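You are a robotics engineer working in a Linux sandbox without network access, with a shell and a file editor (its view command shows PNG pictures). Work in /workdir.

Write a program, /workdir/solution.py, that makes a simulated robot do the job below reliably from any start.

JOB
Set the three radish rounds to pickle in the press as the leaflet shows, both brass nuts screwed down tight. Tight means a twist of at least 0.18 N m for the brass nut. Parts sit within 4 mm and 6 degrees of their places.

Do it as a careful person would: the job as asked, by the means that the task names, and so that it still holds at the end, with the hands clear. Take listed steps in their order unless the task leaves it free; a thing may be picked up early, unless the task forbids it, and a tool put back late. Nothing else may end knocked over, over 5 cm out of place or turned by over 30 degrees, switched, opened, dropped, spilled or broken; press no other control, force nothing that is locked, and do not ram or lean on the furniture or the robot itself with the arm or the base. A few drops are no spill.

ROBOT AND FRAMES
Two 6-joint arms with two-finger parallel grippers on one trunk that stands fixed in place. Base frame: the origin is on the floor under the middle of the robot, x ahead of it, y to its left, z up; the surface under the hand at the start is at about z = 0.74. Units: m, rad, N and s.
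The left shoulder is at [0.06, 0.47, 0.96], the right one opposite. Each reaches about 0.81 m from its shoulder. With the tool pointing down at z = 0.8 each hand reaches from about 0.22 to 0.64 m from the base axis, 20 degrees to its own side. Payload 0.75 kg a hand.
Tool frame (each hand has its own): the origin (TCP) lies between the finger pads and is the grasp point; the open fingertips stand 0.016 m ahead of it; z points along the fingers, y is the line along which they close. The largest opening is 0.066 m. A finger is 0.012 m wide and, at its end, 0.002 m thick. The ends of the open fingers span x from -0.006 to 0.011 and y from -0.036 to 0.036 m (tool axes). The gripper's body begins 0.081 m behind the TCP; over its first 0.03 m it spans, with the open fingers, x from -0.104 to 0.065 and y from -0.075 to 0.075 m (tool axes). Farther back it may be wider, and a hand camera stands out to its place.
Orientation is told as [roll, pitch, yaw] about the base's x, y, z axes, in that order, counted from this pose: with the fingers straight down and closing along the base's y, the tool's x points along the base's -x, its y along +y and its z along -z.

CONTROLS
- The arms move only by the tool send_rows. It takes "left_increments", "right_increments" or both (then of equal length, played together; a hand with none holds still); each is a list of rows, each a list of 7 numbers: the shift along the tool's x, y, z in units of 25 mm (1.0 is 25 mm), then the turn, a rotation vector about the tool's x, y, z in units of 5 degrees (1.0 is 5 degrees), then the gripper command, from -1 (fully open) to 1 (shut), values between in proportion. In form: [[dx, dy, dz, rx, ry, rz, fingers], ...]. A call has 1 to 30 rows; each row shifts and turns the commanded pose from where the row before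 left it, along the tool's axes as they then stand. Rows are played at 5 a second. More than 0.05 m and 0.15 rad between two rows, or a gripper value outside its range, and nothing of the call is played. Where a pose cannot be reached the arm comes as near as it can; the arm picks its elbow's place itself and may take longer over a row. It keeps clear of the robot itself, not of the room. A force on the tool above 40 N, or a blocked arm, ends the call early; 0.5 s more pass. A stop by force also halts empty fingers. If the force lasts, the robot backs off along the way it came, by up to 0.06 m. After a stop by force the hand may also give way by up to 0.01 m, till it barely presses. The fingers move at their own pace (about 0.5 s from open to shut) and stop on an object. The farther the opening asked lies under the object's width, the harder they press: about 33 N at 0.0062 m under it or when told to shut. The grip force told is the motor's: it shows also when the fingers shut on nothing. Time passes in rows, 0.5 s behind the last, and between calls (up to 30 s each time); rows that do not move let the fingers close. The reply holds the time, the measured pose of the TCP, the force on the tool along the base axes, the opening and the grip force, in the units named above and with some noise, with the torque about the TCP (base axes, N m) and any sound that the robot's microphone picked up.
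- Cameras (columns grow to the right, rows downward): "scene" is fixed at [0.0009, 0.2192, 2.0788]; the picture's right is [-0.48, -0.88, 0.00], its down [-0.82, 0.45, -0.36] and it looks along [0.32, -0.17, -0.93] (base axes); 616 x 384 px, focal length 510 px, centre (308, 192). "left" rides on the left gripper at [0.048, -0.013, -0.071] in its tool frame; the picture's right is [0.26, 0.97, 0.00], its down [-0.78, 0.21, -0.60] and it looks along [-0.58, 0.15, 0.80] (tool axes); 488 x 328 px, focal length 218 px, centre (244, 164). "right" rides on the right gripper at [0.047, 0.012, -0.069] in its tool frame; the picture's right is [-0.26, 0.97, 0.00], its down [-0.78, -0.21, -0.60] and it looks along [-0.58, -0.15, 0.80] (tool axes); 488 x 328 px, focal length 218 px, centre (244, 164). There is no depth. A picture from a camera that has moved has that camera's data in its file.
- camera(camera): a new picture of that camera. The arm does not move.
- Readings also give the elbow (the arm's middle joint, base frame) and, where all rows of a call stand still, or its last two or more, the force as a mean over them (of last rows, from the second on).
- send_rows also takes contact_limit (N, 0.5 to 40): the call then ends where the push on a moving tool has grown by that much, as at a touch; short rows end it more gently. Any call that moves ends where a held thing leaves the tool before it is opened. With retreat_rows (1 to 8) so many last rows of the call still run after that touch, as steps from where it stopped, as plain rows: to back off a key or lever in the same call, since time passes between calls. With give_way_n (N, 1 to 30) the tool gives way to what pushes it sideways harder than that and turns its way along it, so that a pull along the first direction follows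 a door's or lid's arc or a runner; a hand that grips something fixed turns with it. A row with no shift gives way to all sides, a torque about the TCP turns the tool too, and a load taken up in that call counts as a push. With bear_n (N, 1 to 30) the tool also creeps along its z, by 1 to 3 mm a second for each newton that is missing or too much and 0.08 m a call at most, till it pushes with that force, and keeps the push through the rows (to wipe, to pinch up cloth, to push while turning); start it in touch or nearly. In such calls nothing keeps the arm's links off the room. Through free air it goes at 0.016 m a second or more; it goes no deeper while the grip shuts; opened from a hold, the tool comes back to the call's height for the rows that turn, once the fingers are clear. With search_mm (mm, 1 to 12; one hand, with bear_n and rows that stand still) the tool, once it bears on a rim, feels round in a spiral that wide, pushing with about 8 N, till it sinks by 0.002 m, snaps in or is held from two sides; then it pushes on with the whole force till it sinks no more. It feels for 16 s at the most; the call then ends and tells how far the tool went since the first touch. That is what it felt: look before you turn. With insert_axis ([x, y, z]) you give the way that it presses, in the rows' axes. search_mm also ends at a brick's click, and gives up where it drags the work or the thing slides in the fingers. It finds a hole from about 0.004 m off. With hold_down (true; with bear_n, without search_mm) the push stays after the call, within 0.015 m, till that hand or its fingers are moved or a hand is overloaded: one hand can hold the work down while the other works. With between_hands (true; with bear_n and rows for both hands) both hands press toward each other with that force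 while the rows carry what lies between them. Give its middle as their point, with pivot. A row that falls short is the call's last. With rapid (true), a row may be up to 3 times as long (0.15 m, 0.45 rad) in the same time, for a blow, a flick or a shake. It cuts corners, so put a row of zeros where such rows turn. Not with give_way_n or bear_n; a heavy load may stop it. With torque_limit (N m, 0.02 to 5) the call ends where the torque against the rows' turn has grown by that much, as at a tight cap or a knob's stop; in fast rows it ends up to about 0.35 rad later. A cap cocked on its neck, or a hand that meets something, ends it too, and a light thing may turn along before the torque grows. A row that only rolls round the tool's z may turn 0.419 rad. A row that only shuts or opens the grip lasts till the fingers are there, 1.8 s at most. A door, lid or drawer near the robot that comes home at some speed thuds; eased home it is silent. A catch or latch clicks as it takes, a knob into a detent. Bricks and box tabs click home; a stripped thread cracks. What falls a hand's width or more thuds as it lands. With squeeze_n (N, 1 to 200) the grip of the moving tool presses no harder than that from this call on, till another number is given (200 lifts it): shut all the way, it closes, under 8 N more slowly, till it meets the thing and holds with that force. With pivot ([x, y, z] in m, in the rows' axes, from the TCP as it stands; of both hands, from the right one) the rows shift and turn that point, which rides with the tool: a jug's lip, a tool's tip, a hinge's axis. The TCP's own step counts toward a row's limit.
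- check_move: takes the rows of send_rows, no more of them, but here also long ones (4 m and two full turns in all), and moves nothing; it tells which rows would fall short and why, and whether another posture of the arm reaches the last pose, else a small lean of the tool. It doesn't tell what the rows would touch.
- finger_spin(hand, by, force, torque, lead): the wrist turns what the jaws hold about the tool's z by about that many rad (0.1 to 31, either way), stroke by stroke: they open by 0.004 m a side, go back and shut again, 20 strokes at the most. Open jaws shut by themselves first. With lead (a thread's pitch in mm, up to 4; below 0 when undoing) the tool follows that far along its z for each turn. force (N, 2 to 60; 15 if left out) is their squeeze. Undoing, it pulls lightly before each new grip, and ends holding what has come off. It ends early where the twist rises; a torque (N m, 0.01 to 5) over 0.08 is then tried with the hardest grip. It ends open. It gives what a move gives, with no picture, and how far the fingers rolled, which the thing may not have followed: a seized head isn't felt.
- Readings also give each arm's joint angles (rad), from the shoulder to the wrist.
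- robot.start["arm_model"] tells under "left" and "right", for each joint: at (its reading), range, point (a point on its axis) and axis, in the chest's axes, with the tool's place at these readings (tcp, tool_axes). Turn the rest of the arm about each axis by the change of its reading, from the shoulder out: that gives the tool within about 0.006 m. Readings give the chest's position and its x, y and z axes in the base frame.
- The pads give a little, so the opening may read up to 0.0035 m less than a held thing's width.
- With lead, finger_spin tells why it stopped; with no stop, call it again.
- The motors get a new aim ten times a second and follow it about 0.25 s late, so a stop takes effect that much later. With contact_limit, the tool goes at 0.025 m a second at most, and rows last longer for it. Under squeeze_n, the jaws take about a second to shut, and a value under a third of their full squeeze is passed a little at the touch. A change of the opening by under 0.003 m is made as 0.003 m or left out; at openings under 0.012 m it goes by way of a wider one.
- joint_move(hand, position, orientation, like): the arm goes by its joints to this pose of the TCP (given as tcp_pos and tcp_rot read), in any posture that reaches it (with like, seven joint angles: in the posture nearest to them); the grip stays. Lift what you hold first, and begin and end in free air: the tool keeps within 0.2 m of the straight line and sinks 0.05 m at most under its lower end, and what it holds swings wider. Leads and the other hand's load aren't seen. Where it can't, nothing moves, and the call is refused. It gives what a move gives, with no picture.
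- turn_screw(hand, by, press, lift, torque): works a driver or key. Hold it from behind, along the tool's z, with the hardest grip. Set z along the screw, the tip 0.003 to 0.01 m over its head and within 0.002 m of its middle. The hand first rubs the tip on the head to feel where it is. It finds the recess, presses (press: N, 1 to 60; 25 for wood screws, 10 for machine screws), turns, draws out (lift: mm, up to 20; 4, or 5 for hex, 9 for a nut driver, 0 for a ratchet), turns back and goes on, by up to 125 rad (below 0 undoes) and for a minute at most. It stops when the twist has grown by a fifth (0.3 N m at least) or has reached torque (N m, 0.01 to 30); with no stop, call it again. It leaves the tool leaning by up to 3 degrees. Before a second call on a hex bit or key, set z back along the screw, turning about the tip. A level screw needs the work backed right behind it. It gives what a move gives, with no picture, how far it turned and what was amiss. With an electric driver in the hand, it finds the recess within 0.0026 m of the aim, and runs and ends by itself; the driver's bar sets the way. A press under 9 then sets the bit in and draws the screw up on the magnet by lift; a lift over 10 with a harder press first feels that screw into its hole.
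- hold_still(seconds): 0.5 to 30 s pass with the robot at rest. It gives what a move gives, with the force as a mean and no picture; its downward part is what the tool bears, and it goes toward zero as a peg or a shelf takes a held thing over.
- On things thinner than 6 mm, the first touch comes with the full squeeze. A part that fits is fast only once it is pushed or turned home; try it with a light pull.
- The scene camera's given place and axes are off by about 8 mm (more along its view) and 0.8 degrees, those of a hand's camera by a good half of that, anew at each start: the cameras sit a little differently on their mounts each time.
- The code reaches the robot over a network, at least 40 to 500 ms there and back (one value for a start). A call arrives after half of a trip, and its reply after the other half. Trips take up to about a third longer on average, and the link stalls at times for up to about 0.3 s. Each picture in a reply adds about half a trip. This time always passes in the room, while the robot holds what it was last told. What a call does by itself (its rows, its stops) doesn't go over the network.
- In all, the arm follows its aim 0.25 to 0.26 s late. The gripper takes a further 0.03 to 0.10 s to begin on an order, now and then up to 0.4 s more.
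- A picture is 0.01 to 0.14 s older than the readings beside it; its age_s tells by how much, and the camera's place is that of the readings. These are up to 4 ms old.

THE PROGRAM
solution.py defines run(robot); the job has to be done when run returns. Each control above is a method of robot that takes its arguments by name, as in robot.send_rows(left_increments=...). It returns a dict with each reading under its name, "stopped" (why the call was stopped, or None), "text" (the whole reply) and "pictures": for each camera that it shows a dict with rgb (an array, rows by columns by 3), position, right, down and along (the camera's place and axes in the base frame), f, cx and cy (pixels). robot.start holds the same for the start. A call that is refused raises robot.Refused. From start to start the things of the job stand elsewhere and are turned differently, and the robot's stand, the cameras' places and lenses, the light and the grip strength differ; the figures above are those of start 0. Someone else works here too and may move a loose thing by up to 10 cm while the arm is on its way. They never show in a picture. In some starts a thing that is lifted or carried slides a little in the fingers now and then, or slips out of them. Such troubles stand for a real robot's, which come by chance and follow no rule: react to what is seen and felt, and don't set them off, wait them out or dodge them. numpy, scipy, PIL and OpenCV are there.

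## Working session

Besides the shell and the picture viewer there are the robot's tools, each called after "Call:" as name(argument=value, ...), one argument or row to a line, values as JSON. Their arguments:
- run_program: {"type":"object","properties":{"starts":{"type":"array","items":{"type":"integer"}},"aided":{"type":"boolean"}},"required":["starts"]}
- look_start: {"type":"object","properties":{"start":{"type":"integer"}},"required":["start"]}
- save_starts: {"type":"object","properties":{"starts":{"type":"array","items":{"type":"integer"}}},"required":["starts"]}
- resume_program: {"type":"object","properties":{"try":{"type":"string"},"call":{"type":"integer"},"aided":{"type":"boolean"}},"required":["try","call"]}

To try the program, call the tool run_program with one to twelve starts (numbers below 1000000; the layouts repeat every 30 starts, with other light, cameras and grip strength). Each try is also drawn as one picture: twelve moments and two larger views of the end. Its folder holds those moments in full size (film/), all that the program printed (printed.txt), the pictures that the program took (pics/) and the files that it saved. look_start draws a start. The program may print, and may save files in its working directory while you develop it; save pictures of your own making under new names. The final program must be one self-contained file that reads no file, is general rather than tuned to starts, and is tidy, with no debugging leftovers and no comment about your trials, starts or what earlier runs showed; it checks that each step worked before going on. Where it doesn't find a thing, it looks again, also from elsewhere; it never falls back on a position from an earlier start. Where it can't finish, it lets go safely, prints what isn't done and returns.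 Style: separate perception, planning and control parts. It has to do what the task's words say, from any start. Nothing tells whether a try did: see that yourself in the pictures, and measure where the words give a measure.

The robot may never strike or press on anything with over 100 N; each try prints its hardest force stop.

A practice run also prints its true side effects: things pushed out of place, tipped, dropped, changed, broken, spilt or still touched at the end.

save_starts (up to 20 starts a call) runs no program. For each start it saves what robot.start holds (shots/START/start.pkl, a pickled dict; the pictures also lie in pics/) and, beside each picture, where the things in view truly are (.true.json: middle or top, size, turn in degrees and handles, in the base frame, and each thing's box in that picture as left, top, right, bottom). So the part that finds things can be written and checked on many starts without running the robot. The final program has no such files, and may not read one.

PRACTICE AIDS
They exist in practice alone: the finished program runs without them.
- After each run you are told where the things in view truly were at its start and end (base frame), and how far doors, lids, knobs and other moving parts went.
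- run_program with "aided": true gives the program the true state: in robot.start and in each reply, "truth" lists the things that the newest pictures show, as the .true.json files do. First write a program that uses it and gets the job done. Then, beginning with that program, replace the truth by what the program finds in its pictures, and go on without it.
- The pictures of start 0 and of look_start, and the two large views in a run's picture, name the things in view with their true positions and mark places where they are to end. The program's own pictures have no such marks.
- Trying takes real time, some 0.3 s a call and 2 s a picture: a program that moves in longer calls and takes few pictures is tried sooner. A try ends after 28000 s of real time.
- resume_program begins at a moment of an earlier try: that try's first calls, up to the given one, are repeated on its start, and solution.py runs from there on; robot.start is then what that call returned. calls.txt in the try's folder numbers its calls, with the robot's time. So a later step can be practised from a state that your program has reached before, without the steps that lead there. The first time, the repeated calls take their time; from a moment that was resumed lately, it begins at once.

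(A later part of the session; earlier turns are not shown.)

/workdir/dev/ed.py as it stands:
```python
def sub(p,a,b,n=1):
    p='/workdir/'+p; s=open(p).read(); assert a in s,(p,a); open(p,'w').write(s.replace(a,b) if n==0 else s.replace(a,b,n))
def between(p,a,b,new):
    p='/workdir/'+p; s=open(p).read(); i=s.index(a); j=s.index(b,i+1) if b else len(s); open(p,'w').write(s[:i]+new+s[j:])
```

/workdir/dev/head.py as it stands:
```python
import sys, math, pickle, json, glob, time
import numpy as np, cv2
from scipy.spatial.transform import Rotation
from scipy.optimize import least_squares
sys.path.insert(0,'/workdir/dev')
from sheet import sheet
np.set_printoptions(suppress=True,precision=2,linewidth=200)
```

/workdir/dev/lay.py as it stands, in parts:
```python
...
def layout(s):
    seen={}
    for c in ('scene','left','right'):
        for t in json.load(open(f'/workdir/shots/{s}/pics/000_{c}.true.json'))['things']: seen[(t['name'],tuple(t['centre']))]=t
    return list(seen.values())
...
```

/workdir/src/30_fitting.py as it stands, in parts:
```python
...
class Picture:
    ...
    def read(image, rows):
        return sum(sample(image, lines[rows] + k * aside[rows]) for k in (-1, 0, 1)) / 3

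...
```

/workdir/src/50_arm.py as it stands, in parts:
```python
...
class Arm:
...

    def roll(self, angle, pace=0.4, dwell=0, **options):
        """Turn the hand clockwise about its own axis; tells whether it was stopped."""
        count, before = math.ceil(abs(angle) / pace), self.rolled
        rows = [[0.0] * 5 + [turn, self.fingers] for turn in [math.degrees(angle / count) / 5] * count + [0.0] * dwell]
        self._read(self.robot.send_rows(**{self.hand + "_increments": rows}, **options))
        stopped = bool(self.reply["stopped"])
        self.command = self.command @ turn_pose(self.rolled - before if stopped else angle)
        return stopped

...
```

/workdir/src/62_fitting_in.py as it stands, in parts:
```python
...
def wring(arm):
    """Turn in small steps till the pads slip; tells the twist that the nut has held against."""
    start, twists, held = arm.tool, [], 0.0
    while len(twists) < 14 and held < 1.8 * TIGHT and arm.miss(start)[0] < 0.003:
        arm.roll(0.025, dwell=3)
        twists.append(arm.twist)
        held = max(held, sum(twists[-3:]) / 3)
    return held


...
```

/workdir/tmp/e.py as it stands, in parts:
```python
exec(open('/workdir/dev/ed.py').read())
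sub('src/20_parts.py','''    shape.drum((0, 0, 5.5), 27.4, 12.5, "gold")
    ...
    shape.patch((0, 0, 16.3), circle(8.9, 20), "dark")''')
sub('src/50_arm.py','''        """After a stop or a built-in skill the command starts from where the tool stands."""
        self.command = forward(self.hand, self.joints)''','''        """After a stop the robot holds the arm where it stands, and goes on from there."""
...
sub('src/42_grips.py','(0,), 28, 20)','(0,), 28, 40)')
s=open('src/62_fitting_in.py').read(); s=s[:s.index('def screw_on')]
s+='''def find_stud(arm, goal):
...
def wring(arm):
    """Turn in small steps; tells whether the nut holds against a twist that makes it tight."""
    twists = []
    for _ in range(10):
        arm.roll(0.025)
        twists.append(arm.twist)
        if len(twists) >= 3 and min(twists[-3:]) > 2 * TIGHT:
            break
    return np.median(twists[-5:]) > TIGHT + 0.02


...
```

Call:
resume_program(
  try="024_start21",
  call=389,
  aided=true,
)

```text
start 21: the program ran to its end; ended at 998 s after 202 calls; force stops 0; side effects: none; picture: runs/031_start21/film.png
truly, at the start (base frame, m): radish round middle [0.575, 0.103, 0.751], turned -47.0 degrees; radish round middle [0.304, -0.096, 0.751], turned -89.0 degrees; radish round middle [0.517, -0.291, 0.751], turned -85.0 degrees; press tub middle [0.497, -0.08, 0.799], turned -90.0 degrees; drain grid middle [0.396, 0.144, 0.751], turned 4.0 degrees; pressing plate middle [0.623, -0.094, 0.76], turned -93.0 degrees; cross bar middle [0.606, -0.324, 0.748], turned -81.0 degrees; brass nut middle [0.44, -0.313, 0.749], turned -169.0 degrees; brass nut middle [0.394, -0.258, 0.749], turned 1.0 degrees; small cutting board middle [0.372, -0.08, 0.743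], turned -90.0 degrees; thumb nut middle [0.437, -0.58, 0.75], turned -90.0 degrees; noodle chute middle [0.497, 0.298, 0.764], turned 180.0 degrees; fan guard middle [0.607, -0.595, 0.774], turned -90.0 degrees; thumb nut middle [0.437, -0.66, 0.75], turned -90.0 degrees; noodle chute middle [0.497, 0.368, 0.764], turned 180.0 degrees; leaflet middle [0.807, -0.137, 0.873], turned -85.0 degrees
truly, at the end (base frame, m): press tub middle [0.471, -0.014, 0.799], turned -91.0 degrees; drain grid middle [0.471, -0.014, 0.774], turned 89.0 degrees; pressing plate middle [0.474, -0.011, 0.809], turned -91.0 degrees; cross bar middle [0.472, -0.013, 0.838], turned -91.0 degrees; brass nut middle [0.47, -0.122, 0.855], turned -24.0 degrees; brass nut middle [0.473, 0.094, 0.855], turned -26.0 degrees; short post middle [0.367, 0.512, 0.771], turned -90.0 degrees; short post middle [0.412, 0.512, 0.771], turned -90.0 degrees; medium post middle [0.457, 0.512, 0.791], turned -90.0 degrees; thumb nut middle [0.437, -0.58, 0.75], turned -90.0 degrees; thumb nut middle [0.437, -0.66, 0.75], turned -90.0 degrees; medium post middle [0.502, 0.512, 0.791], turned -90.0 degrees; tall post middle [0.547, 0.512, 0.811], turned -90.0 degrees; post rack middle [0.502, 0.512, 0.751], turned -90.0 degrees; noodle chute middle [0.497, 0.438, 0.764], turned 180.0 degrees; tall post middle [0.592, 0.512, 0.811], turned -90.0 degrees
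```

```bash
cd /workdir; sed -e 's/| true.*\]), \(-\?[0-9.]*\), 0), \(-[0-9.]*\), (\[.*/nut \1 tub \2/' runs/031_start21/dev.txt | grep -v "   fit\|fingers 40" | cut -c1-170
```

```text
[389 0s] CARRY nut right lean 0 merit 4.6 [ 449.2 -310. ] -> nut 1 screwed tight
[392 607s]    settle r 0 [ 2.6  1.4 -4.4] 
[394 608s]    fingers 44 -> 43.7 0.0
[395 609s]    settle r 1 [ 1.5 -0.  -2.7] 
[398 613s]    descend r 3 [ 1.1  1.3 -2.7] False
[399 614s]    fingers 0 -> 27.7 29.2
[408 628s]    settle r 1 [ 0.2 -1.1 -0.4] 
[409 628s]    settle r 0 [ 0.3 -0.6 -0.7] 
[409 628s]    settle r 0 [ 0.3  0.4 -0.7] 
[413 633s]    descend r 4 [1.  4.8 2.5] True
[418 649s]    settle r 2 [0.6 1.3 2. ] 
[419 651s]    fingers 0 -> 27.7 13.6
[423 664s]    settle r 1 [ 0.8 -1.   0.7] 
[424 665s]    fingers 0 -> 27.7 14.0
[427 676s]    settle r 0 [1.3 0.9 0. ] 
[428 677s]    fingers 0 -> 27.7 13.9
[434 692s]    settle r 3 [ 0.8 -0.1 -0.2] 
[435 693s]    fingers 0 -> 27.7 13.9
[439 705s]    settle r 1 [1.  0.3 0.6] 
[440 706s]    fingers 0 -> 27.7 14.3
[443 716s]    settle r 0 [ 0.7  0.3 -0. ] 
[444 717s]    fingers 0 -> 27.7 14.2
[447 728s]    settle r 0 [0.3 1.1 0. ] 
[448 729s]    fingers 0 -> 27.7 13.7
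[449 738s]    roll 4.71 moved [ 0.1 -0.3 -0.6] q6 2.34 lag -0.006 F [-1.1, -0.2, -0.1] M 0.0 open 27.7 | stopped in row 28 (right hand): the torque grew by the amount ask
[452 744s]    settle r 1 [1.3 0.3 4.4] 
[453 745s]    fingers 0 -> 27.7 29.0
[454 746s]    roll 0.03 moved [-0.   0.   0.1] q6 -2.34 lag 0.012 F [-0.1, -0.7, -0.4] M 0.11 open 27.7 |  [] nut -14.0 tub -91.0
[455 747s]    roll 0.03 moved [ 0.1  0.1 -0. ] q6 -2.31 lag 0.015 F [0.3, -0.4, 0.0] M 0.16 open 27.7 |  [] nut -15.0 tub -91.0
[456 749s]    roll 0.03 moved [-0.  0.  0.] q6 -2.29 lag 0.014 F [-2.2, -0.3, 1.2] M 0.18 open 27.7 |  [] nut -16.0 tub -91.0
[457 750s]    roll 0.03 moved [-0.   0.1 -0. ] q6 -2.26 lag 0.014 F [-1.0, 0.1, 0.0] M 0.16 open 27.7 |  [] nut -18.0 tub -91.0
[458 752s]    roll 0.03 moved [-0.   0.1  0. ] q6 -2.24 lag 0.015 F [-0.1, -0.4, 0.6] M 0.23 open 27.7 |  [] nut -19.0 tub -91.0
[459 753s]    roll 0.03 moved [-0.1  0.   0. ] q6 -2.22 lag 0.016 F [0.9, 0.6, 0.5] M 0.24 open 27.7 |  [] nut -20.0 tub -91.0
[460 754s]    roll 0.03 moved [0.1 0.1 0. ] q6 -2.19 lag 0.011 F [-1.4, -1.7, -0.9] M 0.32 open 27.7 |  [] nut -22.0 tub -91.0
[461 756s]    roll 0.03 moved [-0.   0.  -0.1] q6 -2.17 lag 0.018 F [2.9, 1.5, 0.9] M 0.32 open 27.7 |  [] nut -23.0 tub -91.0
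[462 757s]    roll 0.03 moved [0.  0.1 0. ] q6 -2.14 lag 0.014 F [3.3, 2.0, -0.6] M 0.35 open 27.7 |  [] nut -24.0 tub -91.0
[468 764s]   SEAT est [ 0.3  1.9 -2.6] true [(array([-108. ,    1.1,  107.2]), 0)]
[468 764s] CARRY nut right lean -8 merit 3.6 [ 402.  -256.3] -> [285. -55.]
[473 780s]    settle r 1 [ 1.1  1.2 -2.4] 
[475 781s]    fingers 44 -> 43.7 0.1
[475 781s]    settle r 0 [ 1.6  0.  -2.1] 
[478 785s]    descend r 3 [ 0.2 -0.6 -2.9] False
[479 786s]    fingers 0 -> 28.1 29.2
[489 801s]    descend r 4 [ 1.8 12.6  0.6] True
[490 802s]    fingers 42 -> 42.2 0.0
[494 806s] CARRY nut left lean 0 merit 4.5 [285.  -51.6] -> nut 2 screwed tight
[499 822s]    settle l 0 [1.7 0.  1.6] 
[501 824s]    fingers 44 -> 43.3 0.0
[502 825s]    settle l 1 [0.3 0.3 0.1] 
[505 829s]    descend l 3 [ 0.2 -0.4 -0.6] False
[506 830s]    fingers 0 -> 28.1 29.1
[516 842s]    settle l 3 [ 0.4 -1.1  2.3] 
[517 842s]    settle l 0 [ 0.4 -1.1  2.1] 
[517 842s]    settle l 0 [ 0.4 -0.1  2.1] 
[521 847s]    descend l 4 [0.5 7.4 1.5] False
[524 858s]    settle l 0 [ 1.5  0.2 -0.1] 
[525 859s]    fingers 0 -> 27.7 13.4
[531 874s]    settle l 3 [ 0.5 -1.3  1.9] 
[532 876s]    fingers 0 -> 27.7 13.9
[535 886s]    settle l 0 [0.7 0.5 0. ] 
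[536 888s]    fingers 0 -> 27.7 14.1
[539 900s]    settle l 0 [0.4 1.  0. ] 
[540 901s]    fingers 0 -> 27.7 14.0
[547 918s]    settle l 4 [ 0.1 -1.4 -0.6] 
[548 919s]    fingers 0 -> 27.7 13.7
[552 932s]    settle l 1 [ 0.4 -0.7  3.3] 
[553 933s]    fingers 0 -> 27.7 14.0
[558 946s]    settle l 2 [ 0.7 -0.7 -4.5] 
[559 948s]    fingers 0 -> 27.7 14.0
[564 960s]    settle l 2 [0.9 0.9 2.1] 
[565 962s]    fingers 0 -> 27.7 13.5
[566 963s]    roll 4.7 moved [-0.1 -1.  -0.2] q6 -2.2 lag 0.004 F [1.5, -1.8, 1.1] M -0.16 open 27.7 | stopped in row 3 (left hand): the torque grew by the amount asked; 
[569 965s]    settle l 1 [ 0.6 -1.1  9.4] 
[570 966s]    fingers 0 -> 28.1 29.0
[571 968s]    roll 0.03 moved [ 0.  -0.1  0. ] q6 -2.35 lag 0.026 F [-0.5, -0.5, 0.5] M 0.16 open 28.1 |  [] nut -19.0 tub -91.0
[572 969s]    roll 0.03 moved [ 0. -0.  0.] q6 -2.33 lag 0.023 F [-1.3, 1.2, -1.0] M 0.11 open 27.7 |  [] nut -19.0 tub -91.0
[573 971s]    roll 0.03 moved [0.  0.4 0.1] q6 -2.29 lag 0.015 F [-3.9, 2.9, -0.6] M 0.05 open 27.7 |  [] nut -19.0 tub -91.0
[574 972s]    roll 0.03 moved [ 0.2 -0.3 -0. ] q6 -2.27 lag 0.02 F [1.7, -2.3, 3.3] M 0.05 open 27.7 |  [] nut -19.0 tub -91.0
[575 973s]    roll 0.03 moved [-0.1  0.   0.1] q6 -2.25 lag 0.023 F [-5.1, 3.6, -0.1] M 0.1 open 27.7 |  [] nut -19.0 tub -91.0
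[576 975s]    roll 0.03 moved [ 0.2 -0.3 -0.1] q6 -2.22 lag 0.022 F [0.6, -2.3, 4.7] M 0.16 open 27.4 |  [] nut -19.0 tub -91.0
[577 976s]    roll 0.03 moved [-0.1 -0.1  0. ] q6 -2.21 lag 0.031 F [-1.8, -0.6, -0.5] M 0.21 open 27.4 |  [] nut -20.0 tub -91.0
[578 978s]    roll 0.03 moved [ 0. -0.  0.] q6 -2.19 lag 0.033 F [-1.7, 0.5, -0.2] M 0.27 open 27.4 |  [] nut -21.0 tub -91.0
[579 979s]    roll 0.03 moved [0.  0.1 0.1] q6 -2.15 lag 0.027 F [-3.0, 2.2, 0.0] M 0.17 open 27.4 |  [] nut -22.0 tub -91.0
[580 980s]    roll 0.03 moved [-0.  -0.1 -0. ] q6 -2.13 lag 0.024 F [-0.3, 0.5, 0.4] M 0.25 open 27.4 |  [] nut -23.0 tub -91.0
[581 982s]    roll 0.03 moved [ 0.1  0.  -0. ] q6 -2.11 lag 0.028 F [-0.9, -0.8, -0.5] M 0.3 open 27.4 |  [] nut -24.0 tub -91.0
[582 983s]    roll 0.03 moved [ 0.1 -0.  -0. ] q6 -2.08 lag 0.03 F [1.4, -1.8, 1.5] M 0.35 open 27.4 |  [] nut -25.0 tub -91.0
[583 985s]    roll 0.03 moved [-0.   0.1 -0. ] q6 -2.06 lag 0.03 F [-1.3, 0.3, 0.7] M 0.44 open 27.7 |  [] nut -26.0 tub -91.0
[589 991s]   SEAT est [ 1.   0.2 -0.6] true [(array([108. ,  -0.1, 107.2]), 0)]
```

```bash
cd /workdir; python - <<'E'
exec(open('/workdir/dev/ed.py').read())
sub('src/50_arm.py','pace=0.4, dwell=0, ','pace=0.4, ')
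sub('src/50_arm.py','''[[0.0] * 5 + [turn, self.fingers] for turn in [math.degrees(angle / count) / 5] * count + [0.0] * dwell]''','''[[0.0] * 5 + [math.degrees(angle / count) / 5, self.fingers]] * count''')
sub('src/62_fitting_in.py','arm.roll(0.025, dwell=3)','arm.roll(0.025)')
E
cat dev/p1.py dev/s1.py dev/lib.py; (time timeout 560 python dev/p1.py "range(0,30,2)" > tmp/p1a.txt 2>&1 &  timeout 560 python dev/p1.py "range(1,30,2)" > tmp/p1b.txt 2>&1; wait); cat tmp/p1a.txt tmp/p1b.txt | cut -c1-330
```

```text
exec(open('/workdir/dev/lib.py').read())
from lay import layout
def true_world(s):
    W=World(); R=TopView.RASTER; c=np.zeros(R.shape,np.uint8); pts=R.points(0)
    for t in layout(s):
        T=flat_pose(*t['centre'][:2],math.radians(t['yaw']),t['centre'][2]-t['size'][2]/2)
        if t['name'] in SH:
            th=next((x for x in W.things if x.shape is SH[t['name']] and x.pose is None),None)
            if th: th.pose=T; T[2,3]=TABLE_Z+(0.006 if T[2,3]>.7445 else 0.003 if T[2,3]>.7415 else 0)
        else: cv2.fillConvexPoly(c,R.hull(apply(T,np.array([[1,1,0],[1,-1,0],[-1,1,0],[-1,-1,0]])*(np.array(t['size'])/2+.006))),1)
    c[(pts[...,0]>.715)&(np.abs(pts[...,1]+.02)<.19)]=1
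    d=cv2.distanceTransform(c,cv2.DIST_L2,3)*R.cell
    W.clutter=c*(TABLE_Z+.06+np.where(pts[...,0]>.7,1.4,.3)*d); W.bare=(c==0)&(pts[...,0]>.25); return W
def lean_of(G): return round(math.degrees(math.asin(G[2,0]*-1)))
def play(s,seed=0,shake=False):
    W=true_world(s); rng=np.random.default_rng(seed+s); M={h:ArmModel(h) for h in SIDE}
    for m in M.values(): m.errors[:6]=rng.normal(size=6)*np.radians([1,.8,1,3,2,3])
    P=Planner(W,M); out=[]; t0=time.time(); W.tub.pose[2,3]=TABLE_Z
    def do(m):
        if isinstance(m,Carry):
            out.append(f"{m.thing.shape.name[:3]}{'' if m.seat else '>'}{m.hand[0].upper()}{lean_of(m.grip)}({m.merit:.1f})"); m.thing.pose=m.target
            if m.seat: m.thing.seat=inverse(W.tub.pose)@m.target
        elif isinstance(m,Slide): out.append(f"slide-{m.thing.shape.name[:3]}{m.hand[0].upper()}{round(math.degrees(math.acos(-m.press[2,2])))}{(m.shift[:2]*100).round().astype(int)}"); m.thing.pose=shifted(m.thing.pose,m.shift)
        else:
            out.append(f"drag{m.hand[0].upper()}{lean_of(m.grip)}{(m.shift[:2]*1e3).round().astype(int)}"); a=(W.tub.pose@m.post)[:3,3]+m.shift; b=(W.tub.pose@inverse(m.post))[:3,3]; u=unit(a-b)*np.sign(m.post[0,3])
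            W.place(W.tub,flat_pose(*(a-u*m.post[0,3])[:2],math.atan2(u[1],u[0])))
    for k in range(8):
        m=P.tub_move()
        if m is None: break
        do(m)
    out.append(f'tub{(W.tub.position[:2]*1e3).round().astype(int)}')
    for st in [GRID_SEAT,*RADISH_SEATS,PLATE_SEAT,BAR_SEAT,*NUT_SEATS]:
        for k in range(7):
            ths=[t for t in W.things if t.shape is st.shape and t.seat is None]
            if shake and k==0:
                t=ths[0]; te=Terrain(W,t); c=shifted(flat_pose(*t.position[:2],yaw_of(t.pose)),np.c_[rng.uniform(-.07,.07,(200,2)),np.zeros(200)]); c=c[(te.crowding(t.shape,c,.005)==0)&(c[:,0,3]<.68)]
                if len(c): t.pose=c[0]
            m=P.next_move(ths,st)
            if m is None: out.append('FAIL:'+st.name); t=ths[0]; t.seat=st.pose; t.pose=W.tub.pose@st.pose; break
            do(m)
            if getattr(m,'seat',None): break
        else: out.append('LOOP')
    print(s,*out,f'{time.time()-t0:.0f}s',flush=True)
if __name__=='__main__':
    for s in eval(sys.argv[1]): play(s,shake=len(sys.argv)>2)
exec(open('/workdir/dev/lib.py').read())
recs=[(int(f.split('start')[1].split('/')[0]),pickle.load(open(f,'rb'))['scene']) for f in sorted(glob.glob('runs/01[04]*/log.pkl'))]
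recs+=[(s,pickle.load(open(f'shots/{s}/start.pkl','rb'))['pictures']['scene']) for s in range(30)]
ims=[]
for s,r in recs:
    t0=time.time(); W=World(); W.search(scene_picture(r),[W.tub]); tr=start_truth(s); tub=[T for sh,T in tr if sh is TUB][0]
    if W.tub.pose is None or np.linalg.norm((W.tub.pose-tub)[:2,3])>.06: print(s,'no tub',W.tub.pose is None); continue
    if abs(wrap(yaw_of(tub)-yaw_of(W.tub.pose)))>1: tub=tub@pose(rotation=rot_z(math.pi))
    e0=(W.tub.pose-tub)[:2,3]*1e3; p=scene_picture(r,scene_correction(r,W.tub.pose,tub)); W.tub.pose=tub; W.search(p,W.things); W.chart(p); o=[]
    for t in W.things[1:]:
        if t.pose is None: o.append(t.shape.name[:2]+'-'); continue
        d,T=min(((np.linalg.norm((T-t.pose)[:2,3]),T) for sh,T in tr if sh is t.shape),key=lambda x:x[0]); o.append(f'{t.shape.name[:2]}{d*1e3:.0f}')
    print(s,e0.round(),*o,round(time.time()-t0,1))
    v=TopView(p); im=sample(r['rgb'],p.project(np.eye(4),v.points))[:,:,::-1].copy(); im[W.clutter>0]//=2; im[W.bare,0]=255; ims.append(im[::-1,::-1].copy())
sheet(ims[:4]+ims[-8:],4,'tmp/a.png')
import os; os.environ.setdefault('OMP_NUM_THREADS','1')
exec(open('/workdir/dev/head.py').read())
for _f in sorted(glob.glob('/workdir/src/*.py')): exec(compile(open(_f).read(),_f,'exec'))
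from data import shots
def mkshot(s):
    h=s['cam']; return Shot(h,s['pic']['rgb'],told_lens(s['pic']),joints_for(h,read_pose(s['rep'],h)),s['rep'][h+'_opening'])
SH={'press tub':TUB,'drain grid':GRID,'radish round':RADISH,'pressing plate':PLATE,'cross bar':BAR,'brass nut':NUT,'small cutting board':BOARD}
def truth(things):
    return [(SH[t['name']],flat_pose(*t['centre'][:2],math.radians(t['yaw']),t['centre'][2]-t['size'][2]/2)) for t in things if t['name'] in SH]
def start_truth(s): return truth(json.load(open(f'/workdir/shots/{s%30}/pics/000_scene.true.json'))['things'])
def overlay(pic,items,z=1,im=None):
    if im is None:
        im=cv2.resize(np.ascontiguousarray(pic.rgb[:,:,::-1]).astype(np.uint8),None,fx=z,fy=z,interpolation=cv2.INTER_CUBIC)
    P=lambda u:tuple(np.round((u+.5)*z-.5).clip(-1e4,1e4).astype(int))
    for shape,T,m in items:
        for u in pic.project(T,shape.point[visible_edges(pic,shape,T,())[0]]): cv2.circle(im,P(u),0 if z<2 else 1,(0,0,255),-1)
        if m is not None:
            for u in m.pixel: cv2.circle(im,P(u),0 if z<2 else 1,(255,0,255) if shape is GRID else (0,255,0),-1)
    return im
def load_cp(run,n):
    d=pickle.load(open(glob.glob(f'/workdir/runs/{run}*/cp{n}.pkl')[0],'rb')); W=World(); M={h:ArmModel(h) for h in SIDE}
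    for h in SIDE: M[h].errors=d['errors'][h]
    for t,(p,s) in zip(W.things,d['things']): t.pose,t.seat=p,s
    W.bare,W.clutter=d['bare'],d['clutter']; return W,M,Planner(W,M)
np.set_printoptions(suppress=True,precision=2,linewidth=200)
0 dragL8[-27   3] dragR-8[-19   0] tub[475  -8] griL20(4.3) radR20(3.7) radL-8(4.1) rad>R45(2.6) radR-25(3.6) slide-plaL34[-6  2] plaL-20(5.0) barR45(3.9) nut>R-8(3.7) nutL0(4.5) nutR0(4.6) 14s
2 dragL-8[-37   6] dragR8[-25  -1] tub[475  -7] griL20(4.3) radR20(3.7) radL-8(4.1) radR-8(4.1) slide-plaL34[-5 13] plaL-25(4.9) barR0(4.2) nut>R-8(3.7) nutL0(4.5) nut>R40(3.7) nutR0(4.6) 15s
4 bar>R-20(3.7) dragR15[-22 -65] tub[479   8] griL-25(4.8) radL-20(2.7) radL-8(3.9) radR-8(4.1) plaL-25(4.8) barR8(4.2) nut>R8(3.6) nutL0(4.6) nut>R45(3.6) nutR0(4.5) 23s
6 dragL-8[-22  22] dragR-8[-20   0] tub[475  -8] griL-25(4.8) radR20(3.7) radL-8(4.1) rad>L-8(3.3) radR-8(4.1) slide-plaR40[-1  7] slide-plaL33[-4 12] plaL-20(5.0) barR15(4.2) nut>R0(3.6) nutL0(4.5) nutR0(4.6) 15s
8 dragL-8[-25  39] tub[478  -8] griL-25(4.8) radR-20(2.7) radL-8(4.1) rad>L20(3.2) radR-8(4.1) slide-plaR40[-1  4] slide-plaL33[-3 15] plaL-20(5.0) barR0(4.2) nut>R-8(3.6) nutL0(4.5) nut>R30(3.7) nutR0(4.5) 27s
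10 gri>L-15(4.0) dragL-15[-14  72] dragR-8[-10   0] tub[483  -8] griL20(4.2) radR20(3.7) radL-8(4.1) radR-8(4.1) slide-plaR33[-3 -7] plaR-20(5.0) barR0(4.2) nut>R-8(3.5) nutL0(4.5) nutR0(4.5) 15s
12 dragL-8[-14  22] dragR-8[-13   0] tub[483  -8] griL-25(4.6) radR20(3.7) radL-8(4.1) radR-8(4.1) slide-plaR40[1 6] slide-plaL34[-4 14] plaL25(5.0) barR0(4.2) nut>R-8(3.7) nutL0(4.5) nutR0(4.5) 14s
14 dragR15[-37 -44] dragL8[-27   1] tub[475   7] griL-25(4.8) radL20(3.7) radL-8(4.1) radR-8(4.1) slide-plaL33[-4 10] plaL-20(5.0) barR0(4.2) nut>R8(3.6) nutL0(4.6) nut>R45(3.0) nutR0(4.5) 18s
16 dragR-8[-12 -20] dragL-8[-38   2] tub[475   6] griL-25(4.8) radL20(3.7) radL-8(4.1) radR-8(4.1) slide-plaL33[-5 13] plaL25(5.0) barR0(4.2) nut>R-8(3.7) nutL0(4.6) nutR0(4.6) 13s
18 dragL-8[-8 41] dragR-8[-16   0] tub[475  -8] griL-25(4.8) radR20(3.7) radL-8(4.1) radR-8(4.1) slide-plaR34[-7 -3] plaR-30(4.8) barR0(4.2) nut>R-8(3.5) nutL0(4.5) nut>R20(3.8) nutR0(4.5) 15s
20 slide-cutL0[-2  0] dragL-8[-22  22] dragR-8[-20   0] tub[475  -8] griL20(4.3) radR20(3.7) radL-8(4.1) radR-8(4.1) pla>R45(2.6) plaR-15(5.1) barR0(4.2) nut>R8(3.5) nutL0(4.5) nut>R20(3.8) nutR0(4.6) 17s
22 dragL-8[-22  22] dragR-8[-20   0] tub[475  -8] griL-25(4.8) radR20(3.7) radL-8(4.1) radR-8(4.1) slide-plaR34[ -4 -12] plaR25(5.0) barR0(4.2) nut>R-8(3.5) nutL0(4.5) nut>R25(3.8) nutR0(4.6) 15s
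24 dragL-20[-36  52] tub[477  -8] griL-15(4.3) radR-20(2.7) radL-8(4.1) radR-8(4.1) slide-plaR34[-6 -4] plaR-20(5.0) barR0(4.2) nut>R-8(3.6) nutL0(4.5) nutR0(4.6) 19s
26 dragL-8[-15  31] dragR8[-23  -1] tub[475  -7] griL-15(4.3) radR20(3.7) radL-25(3.6) radR-8(4.1) slide-plaR40[0 6] slide-plaL33[-3 17] plaL-20(5.0) barR0(4.2) nut>R-8(3.6) nutL0(4.5) nutR0(4.6) 14s
28 slide-cutL0[-3  0] dragR-15[-41 -12] dragL-8[-35   1] tub[495   7] griL-15(4.3) radL20(2.9) rad>R-8(3.4) radL-8(4.1) radR-25(3.6) slide-plaL40[-7  3] plaL25(5.0) barR0(4.2) nut>R-20(3.6) nutL0(4.5) nut>R15(3.8) nutR0(4.5) 24s
1 dragL-8[-37  14] dragR-8[-31  -1] tub[475  -7] griL-15(4.3) radR20(3.7) radL-8(4.1) radR-8(4.1) slide-plaL33[-6 13] plaL-20(4.8) slide-barR33[-4 -2] barR8(4.2) nutL0(3.7) nutR0(4.6) 6s
3 gri>L-8(3.8) dragL-15[  0 104] tub[450  -8] griL-25(4.2) radR-8(4.1) radL-8(4.1) rad>L0(3.3) radR-8(4.1) pla>R45(2.8) plaR25(5.0) barR0(4.2) nut>R-8(3.5) nutL0(4.6) nutR0(4.6) 15s
5 nut>R-8(4.3) dragR25[ -19 -113] tub[477   8] griL-25(4.8) radL-20(2.7) radL-8(4.1) rad>L-8(3.1) radR-8(4.1) slide-plaL40[-3 19] slide-plaL20[-3  1] plaL-20(5.0) bar>R25(3.5) barR0(4.2) nut>R0(3.8) nutL0(4.5) nutR0(3.2) 29s
7 bar>R8(3.7) dragR-8[ -5 -38] dragL8[-11   0] tub[475   8] griL-25(4.8) radL20(3.7) radL-8(4.1) radR-8(4.1) slide-plaL20[-4  2] plaL-20(5.0) barR8(4.2) nut>R-8(3.6) nutL0(4.6) nut>R15(3.8) nutR0(4.5) 18s
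9 bar>R0(3.7) dragR15[ -7 -83] dragL8[-11   0] tub[475   8] griL-25(4.8) radL20(3.7) radL-8(4.1) radR-8(4.1) slide-plaL33[-3 11] plaL25(5.0) barR0(4.2) nut>R-8(3.8) nutL0(4.6) nutR0(4.6) 13s
11 slide-cutR0[-2  0] dragL8[-32   0] dragR-8[-28  -1] tub[475   3] griL-25(4.8) radL20(3.7) radL-8(4.1) radR-8(4.1) slide-plaL47[ 2 14] slide-plaL33[-7  5] plaL-20(5.0) barR0(4.2) nut>R0(3.7) nutL0(4.5) nut>R30(3.7) nutR0(4.5) 19s
13 rad>R8(4.2) dragL15[-39  23] dragR8[-25  -1] tub[475  -7] griL-15(4.3) radR20(3.7) radL-8(4.1) radR-8(4.1) slide-plaR47[-3  6] slide-plaL33[-3 13] plaL-20(5.0) barR0(4.2) nut>R-8(3.7) nutL0(4.5) nut>R15(3.8) nutR0(4.6) 21s
15 bar>R-15(4.0) dragR-8[-13 -33] dragL8[-15   0] tub[483   8] griL-25(4.8) radL20(3.7) radR-8(4.1) radL-8(4.1) slide-plaL33[-4 12] plaL-20(5.0) barR8(4.2) nutR0(4.6) nut>R-8(3.7) nutL0(4.5) 10s
17 slide-cutR0[-3  0] gri>L0(4.1) dragL15[-40  47] dragR-8[-26  -1] tub[475  -7] griL-15(4.3) radR20(3.7) radL-8(4.1) radR-8(4.1) slide-plaR47[-1  5] slide-plaL33[-3 13] plaL-20(5.0) barR0(4.2) nut>R0(3.5) nutL0(4.5) nutR0(4.6) 17s
19 slide-cutL20[-3  0] rad>R-8(4.2) bar>R0(4.3) dragR30[-55 -84] dragL-8[-44   2] tub[495   6] griL-25(4.8) radL20(2.8) radL-8(4.1) radR-8(3.7) slide-plaL33[-7 12] plaL-25(4.8) barR0(4.2) nut>R0(3.7) nutL0(4.5) FAIL:nut 2 screwed tight 23s
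21 gri>L-8(4.1) dragL-15[-22  72] dragR-8[-16   0] tub[475  -8] griL-15(4.3) radR20(3.7) radL-20(3.5) radR-8(4.1) slide-plaR20[-4  0] plaR-30(4.6) barR0(4.2) nut>R-8(3.6) nutL0(4.5) nutR0(4.6) 12s
23 tub[451   5] griL-15(4.3) radL-8(3.7) radL-8(4.1) radR-8(4.1) slide-plaL33[-1  7] plaL25(5.0) barR0(4.3) nut>R-8(3.7) nutL0(4.6) nutR0(4.6) 11s
25 bar>R-30(3.7) dragR-20[-47 -62] dragL-8[-24   1] tub[475   7] griL-25(4.8) radL20(3.7) radL-8(4.1) radR-8(4.1) slide-plaL20[-4  2] plaL-20(5.0) barR8(4.2) nut>R8(3.7) nutL0(4.6) nut>R15(3.8) nutR0(4.5) 20s
27 rad>R0(4.3) dragR20[-35 -79] dragL-8[-31   1] tub[475   7] griL-15(4.3) radL20(3.7) radL-15(3.7) radR-8(4.1) slide-plaL33[-6  2] plaL-20(5.0) barR8(3.3) nut>R0(3.6) nutL0(4.6) nutR0(3.6) 17s
29 dragL-8[-15  12] dragR8[-14   0] tub[475  -8] griL-15(4.3) radR20(3.7) radL-8(4.1) radR-8(4.1) slide-plaR40[-4 -8] plaR-30(4.8) barR25(4.1) nut>R0(3.5) nutL0(4.5) nut>R-8(3.8) nutR0(4.6) 17s
real	4m17.533s
user	4m13.400s
sys	0m1.385s
```

```bash
cd /workdir; python - <<'E'
import sys; sys.path.insert(0,'dev')
from lay import layout
for t in layout(19):
    if t['name'] in ('brass nut','press tub','cross bar','pressing plate','small cutting board','radish round','drain grid') or t['centre'][1]<-.2: print(t['name'],t['centre'],t['yaw'],t['size'])
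E
timeout 500 python dev/s1.py 2>&1 | tail -42
```

```text
radish round [0.413, 0.375, 0.751] -175.0 [0.046, 0.046, 0.022]
radish round [0.43, -0.032, 0.757] 136.0 [0.046, 0.046, 0.022]
radish round [0.358, -0.056, 0.751] 156.0 [0.046, 0.046, 0.022]
press tub [0.554, 0.092, 0.799] -92.0 [0.25, 0.116, 0.119]
drain grid [0.517, 0.275, 0.751] 0.0 [0.166, 0.078, 0.023]
pressing plate [0.686, 0.072, 0.76] -88.0 [0.164, 0.076, 0.04]
cross bar [0.523, -0.201, 0.748] -97.0 [0.25, 0.032, 0.016]
brass nut [0.608, -0.086, 0.749] 154.0 [0.029, 0.029, 0.018]
brass nut [0.388, -0.16, 0.749] -161.0 [0.029, 0.029, 0.018]
small cutting board [0.41, -0.003, 0.743] -81.0 [0.2, 0.066, 0.006]
0 [6. 8.] cu2 gr3 pl4 ba1 ra1 ra2 ra2 nu3 nu3 2.9
21 [ 8. -0.] cu1 gr1 pl1 ba1 ra1 ra1 ra1 nu0 nu1 3.0
21 [ 8. -0.] cu1 gr1 pl1 ba1 ra1 ra1 ra1 nu0 nu1 2.8
5 [-10.   8.] cu2 gr1 pl2 ba3 ra1 ra2 ra2 nu1 nu2 2.8
0 no tub True
1 [-7.  2.] cu0 gr0 pl2 ba1 ra1 ra6 ra2 nu2 nu680 3.0
2 [4. 3.] cu4 gr6 pl3 ba25 ra1 ra4 ra353 nu2 nu1 3.2
3 [ 2. 13.] cu2 gr2 pl0 ba1 ra4 ra515 ra0 nu3 nu859 3.0
4 [14.  6.] cu3 gr3 pl3 ba3 ra3 ra1 ra4 nu4 nu4 3.1
5 [-10.   8.] cu26 gr1 pl2 ba2 ra2 ra1 ra2 nu1 nu1 3.3
6 [-1. -1.] cu- gr1 pl3 ba2 ra0 ra1 ra2 nu1 nu1 3.2
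7 no tub False
8 [7. 3.] cu66 gr5 pl2 ba1 ra4 ra3 ra123 nu2 nu3 3.1
9 [-14.   2.] cu- gr1 pl0 ba1 ra1 ra0 ra1 nu1 nu1 3.0
10 [  3. -11.] cu29 gr0 pl3 ba2 ra2 ra194 ra652 nu3 nu869 3.1
11 no tub True
12 [-7. 12.] cu41 gr2 pl1 ba2 ra3 ra161 ra266 nu3 nu2 3.1
13 [0. 7.] cu2 gr1 pl2 ba2 ra0 ra2 ra1 nu1 nu763 3.1
14 [-4. 17.] cu2 gr5 pl1 ba1 ra3 ra3 ra472 nu1 nu1 3.0
15 [  5. -15.] cu- gr1 pl1 ba1 ra3 ra1 ra186 nu2 nu1 3.0
16 [-12.  -1.] cu- gr3 pl1 ba0 ra3 ra2 ra3 nu0 nu2 3.3
17 no tub True
18 [-13.   6.] cu1 gr1 pl3 ba1 ra2 ra0 ra1 nu1 nu2 3.3
19 [-8. -9.] cu1 gr1 pl3 ba3 ra3 ra1 ra3 nu5 nu752 3.2
20 [ 7. -3.] cu2 gr2 pl2 ba2 ra1 ra3 ra2 nu0 nu803 3.2
21 [ 8. -0.] cu1 gr- pl1 ba1 ra1 ra1 ra1 nu1 nu1 3.5
22 no tub True
23 [-4. 26.] cu1 gr1 pl1 ba792 ra0 ra1 ra1 nu2 nu880 3.2
24 [ 5. -2.] cu20 gr1 pl2 ba3 ra2 ra1 ra17 nu2 nu2 3.3
25 [ 6. -3.] cu1 gr1 pl4 ba1 ra1 ra227 ra240 nu1 nu2 3.2
26 [  6. -11.] cu3 gr1 pl3 ba3 ra2 ra1 ra259 nu4 nu3 3.2
27 no tub False
28 [17. 12.] cu2 gr2 pl1 ba319 ra3 ra2 ra2 nu4 nu2 3.2
29 no tub False
```

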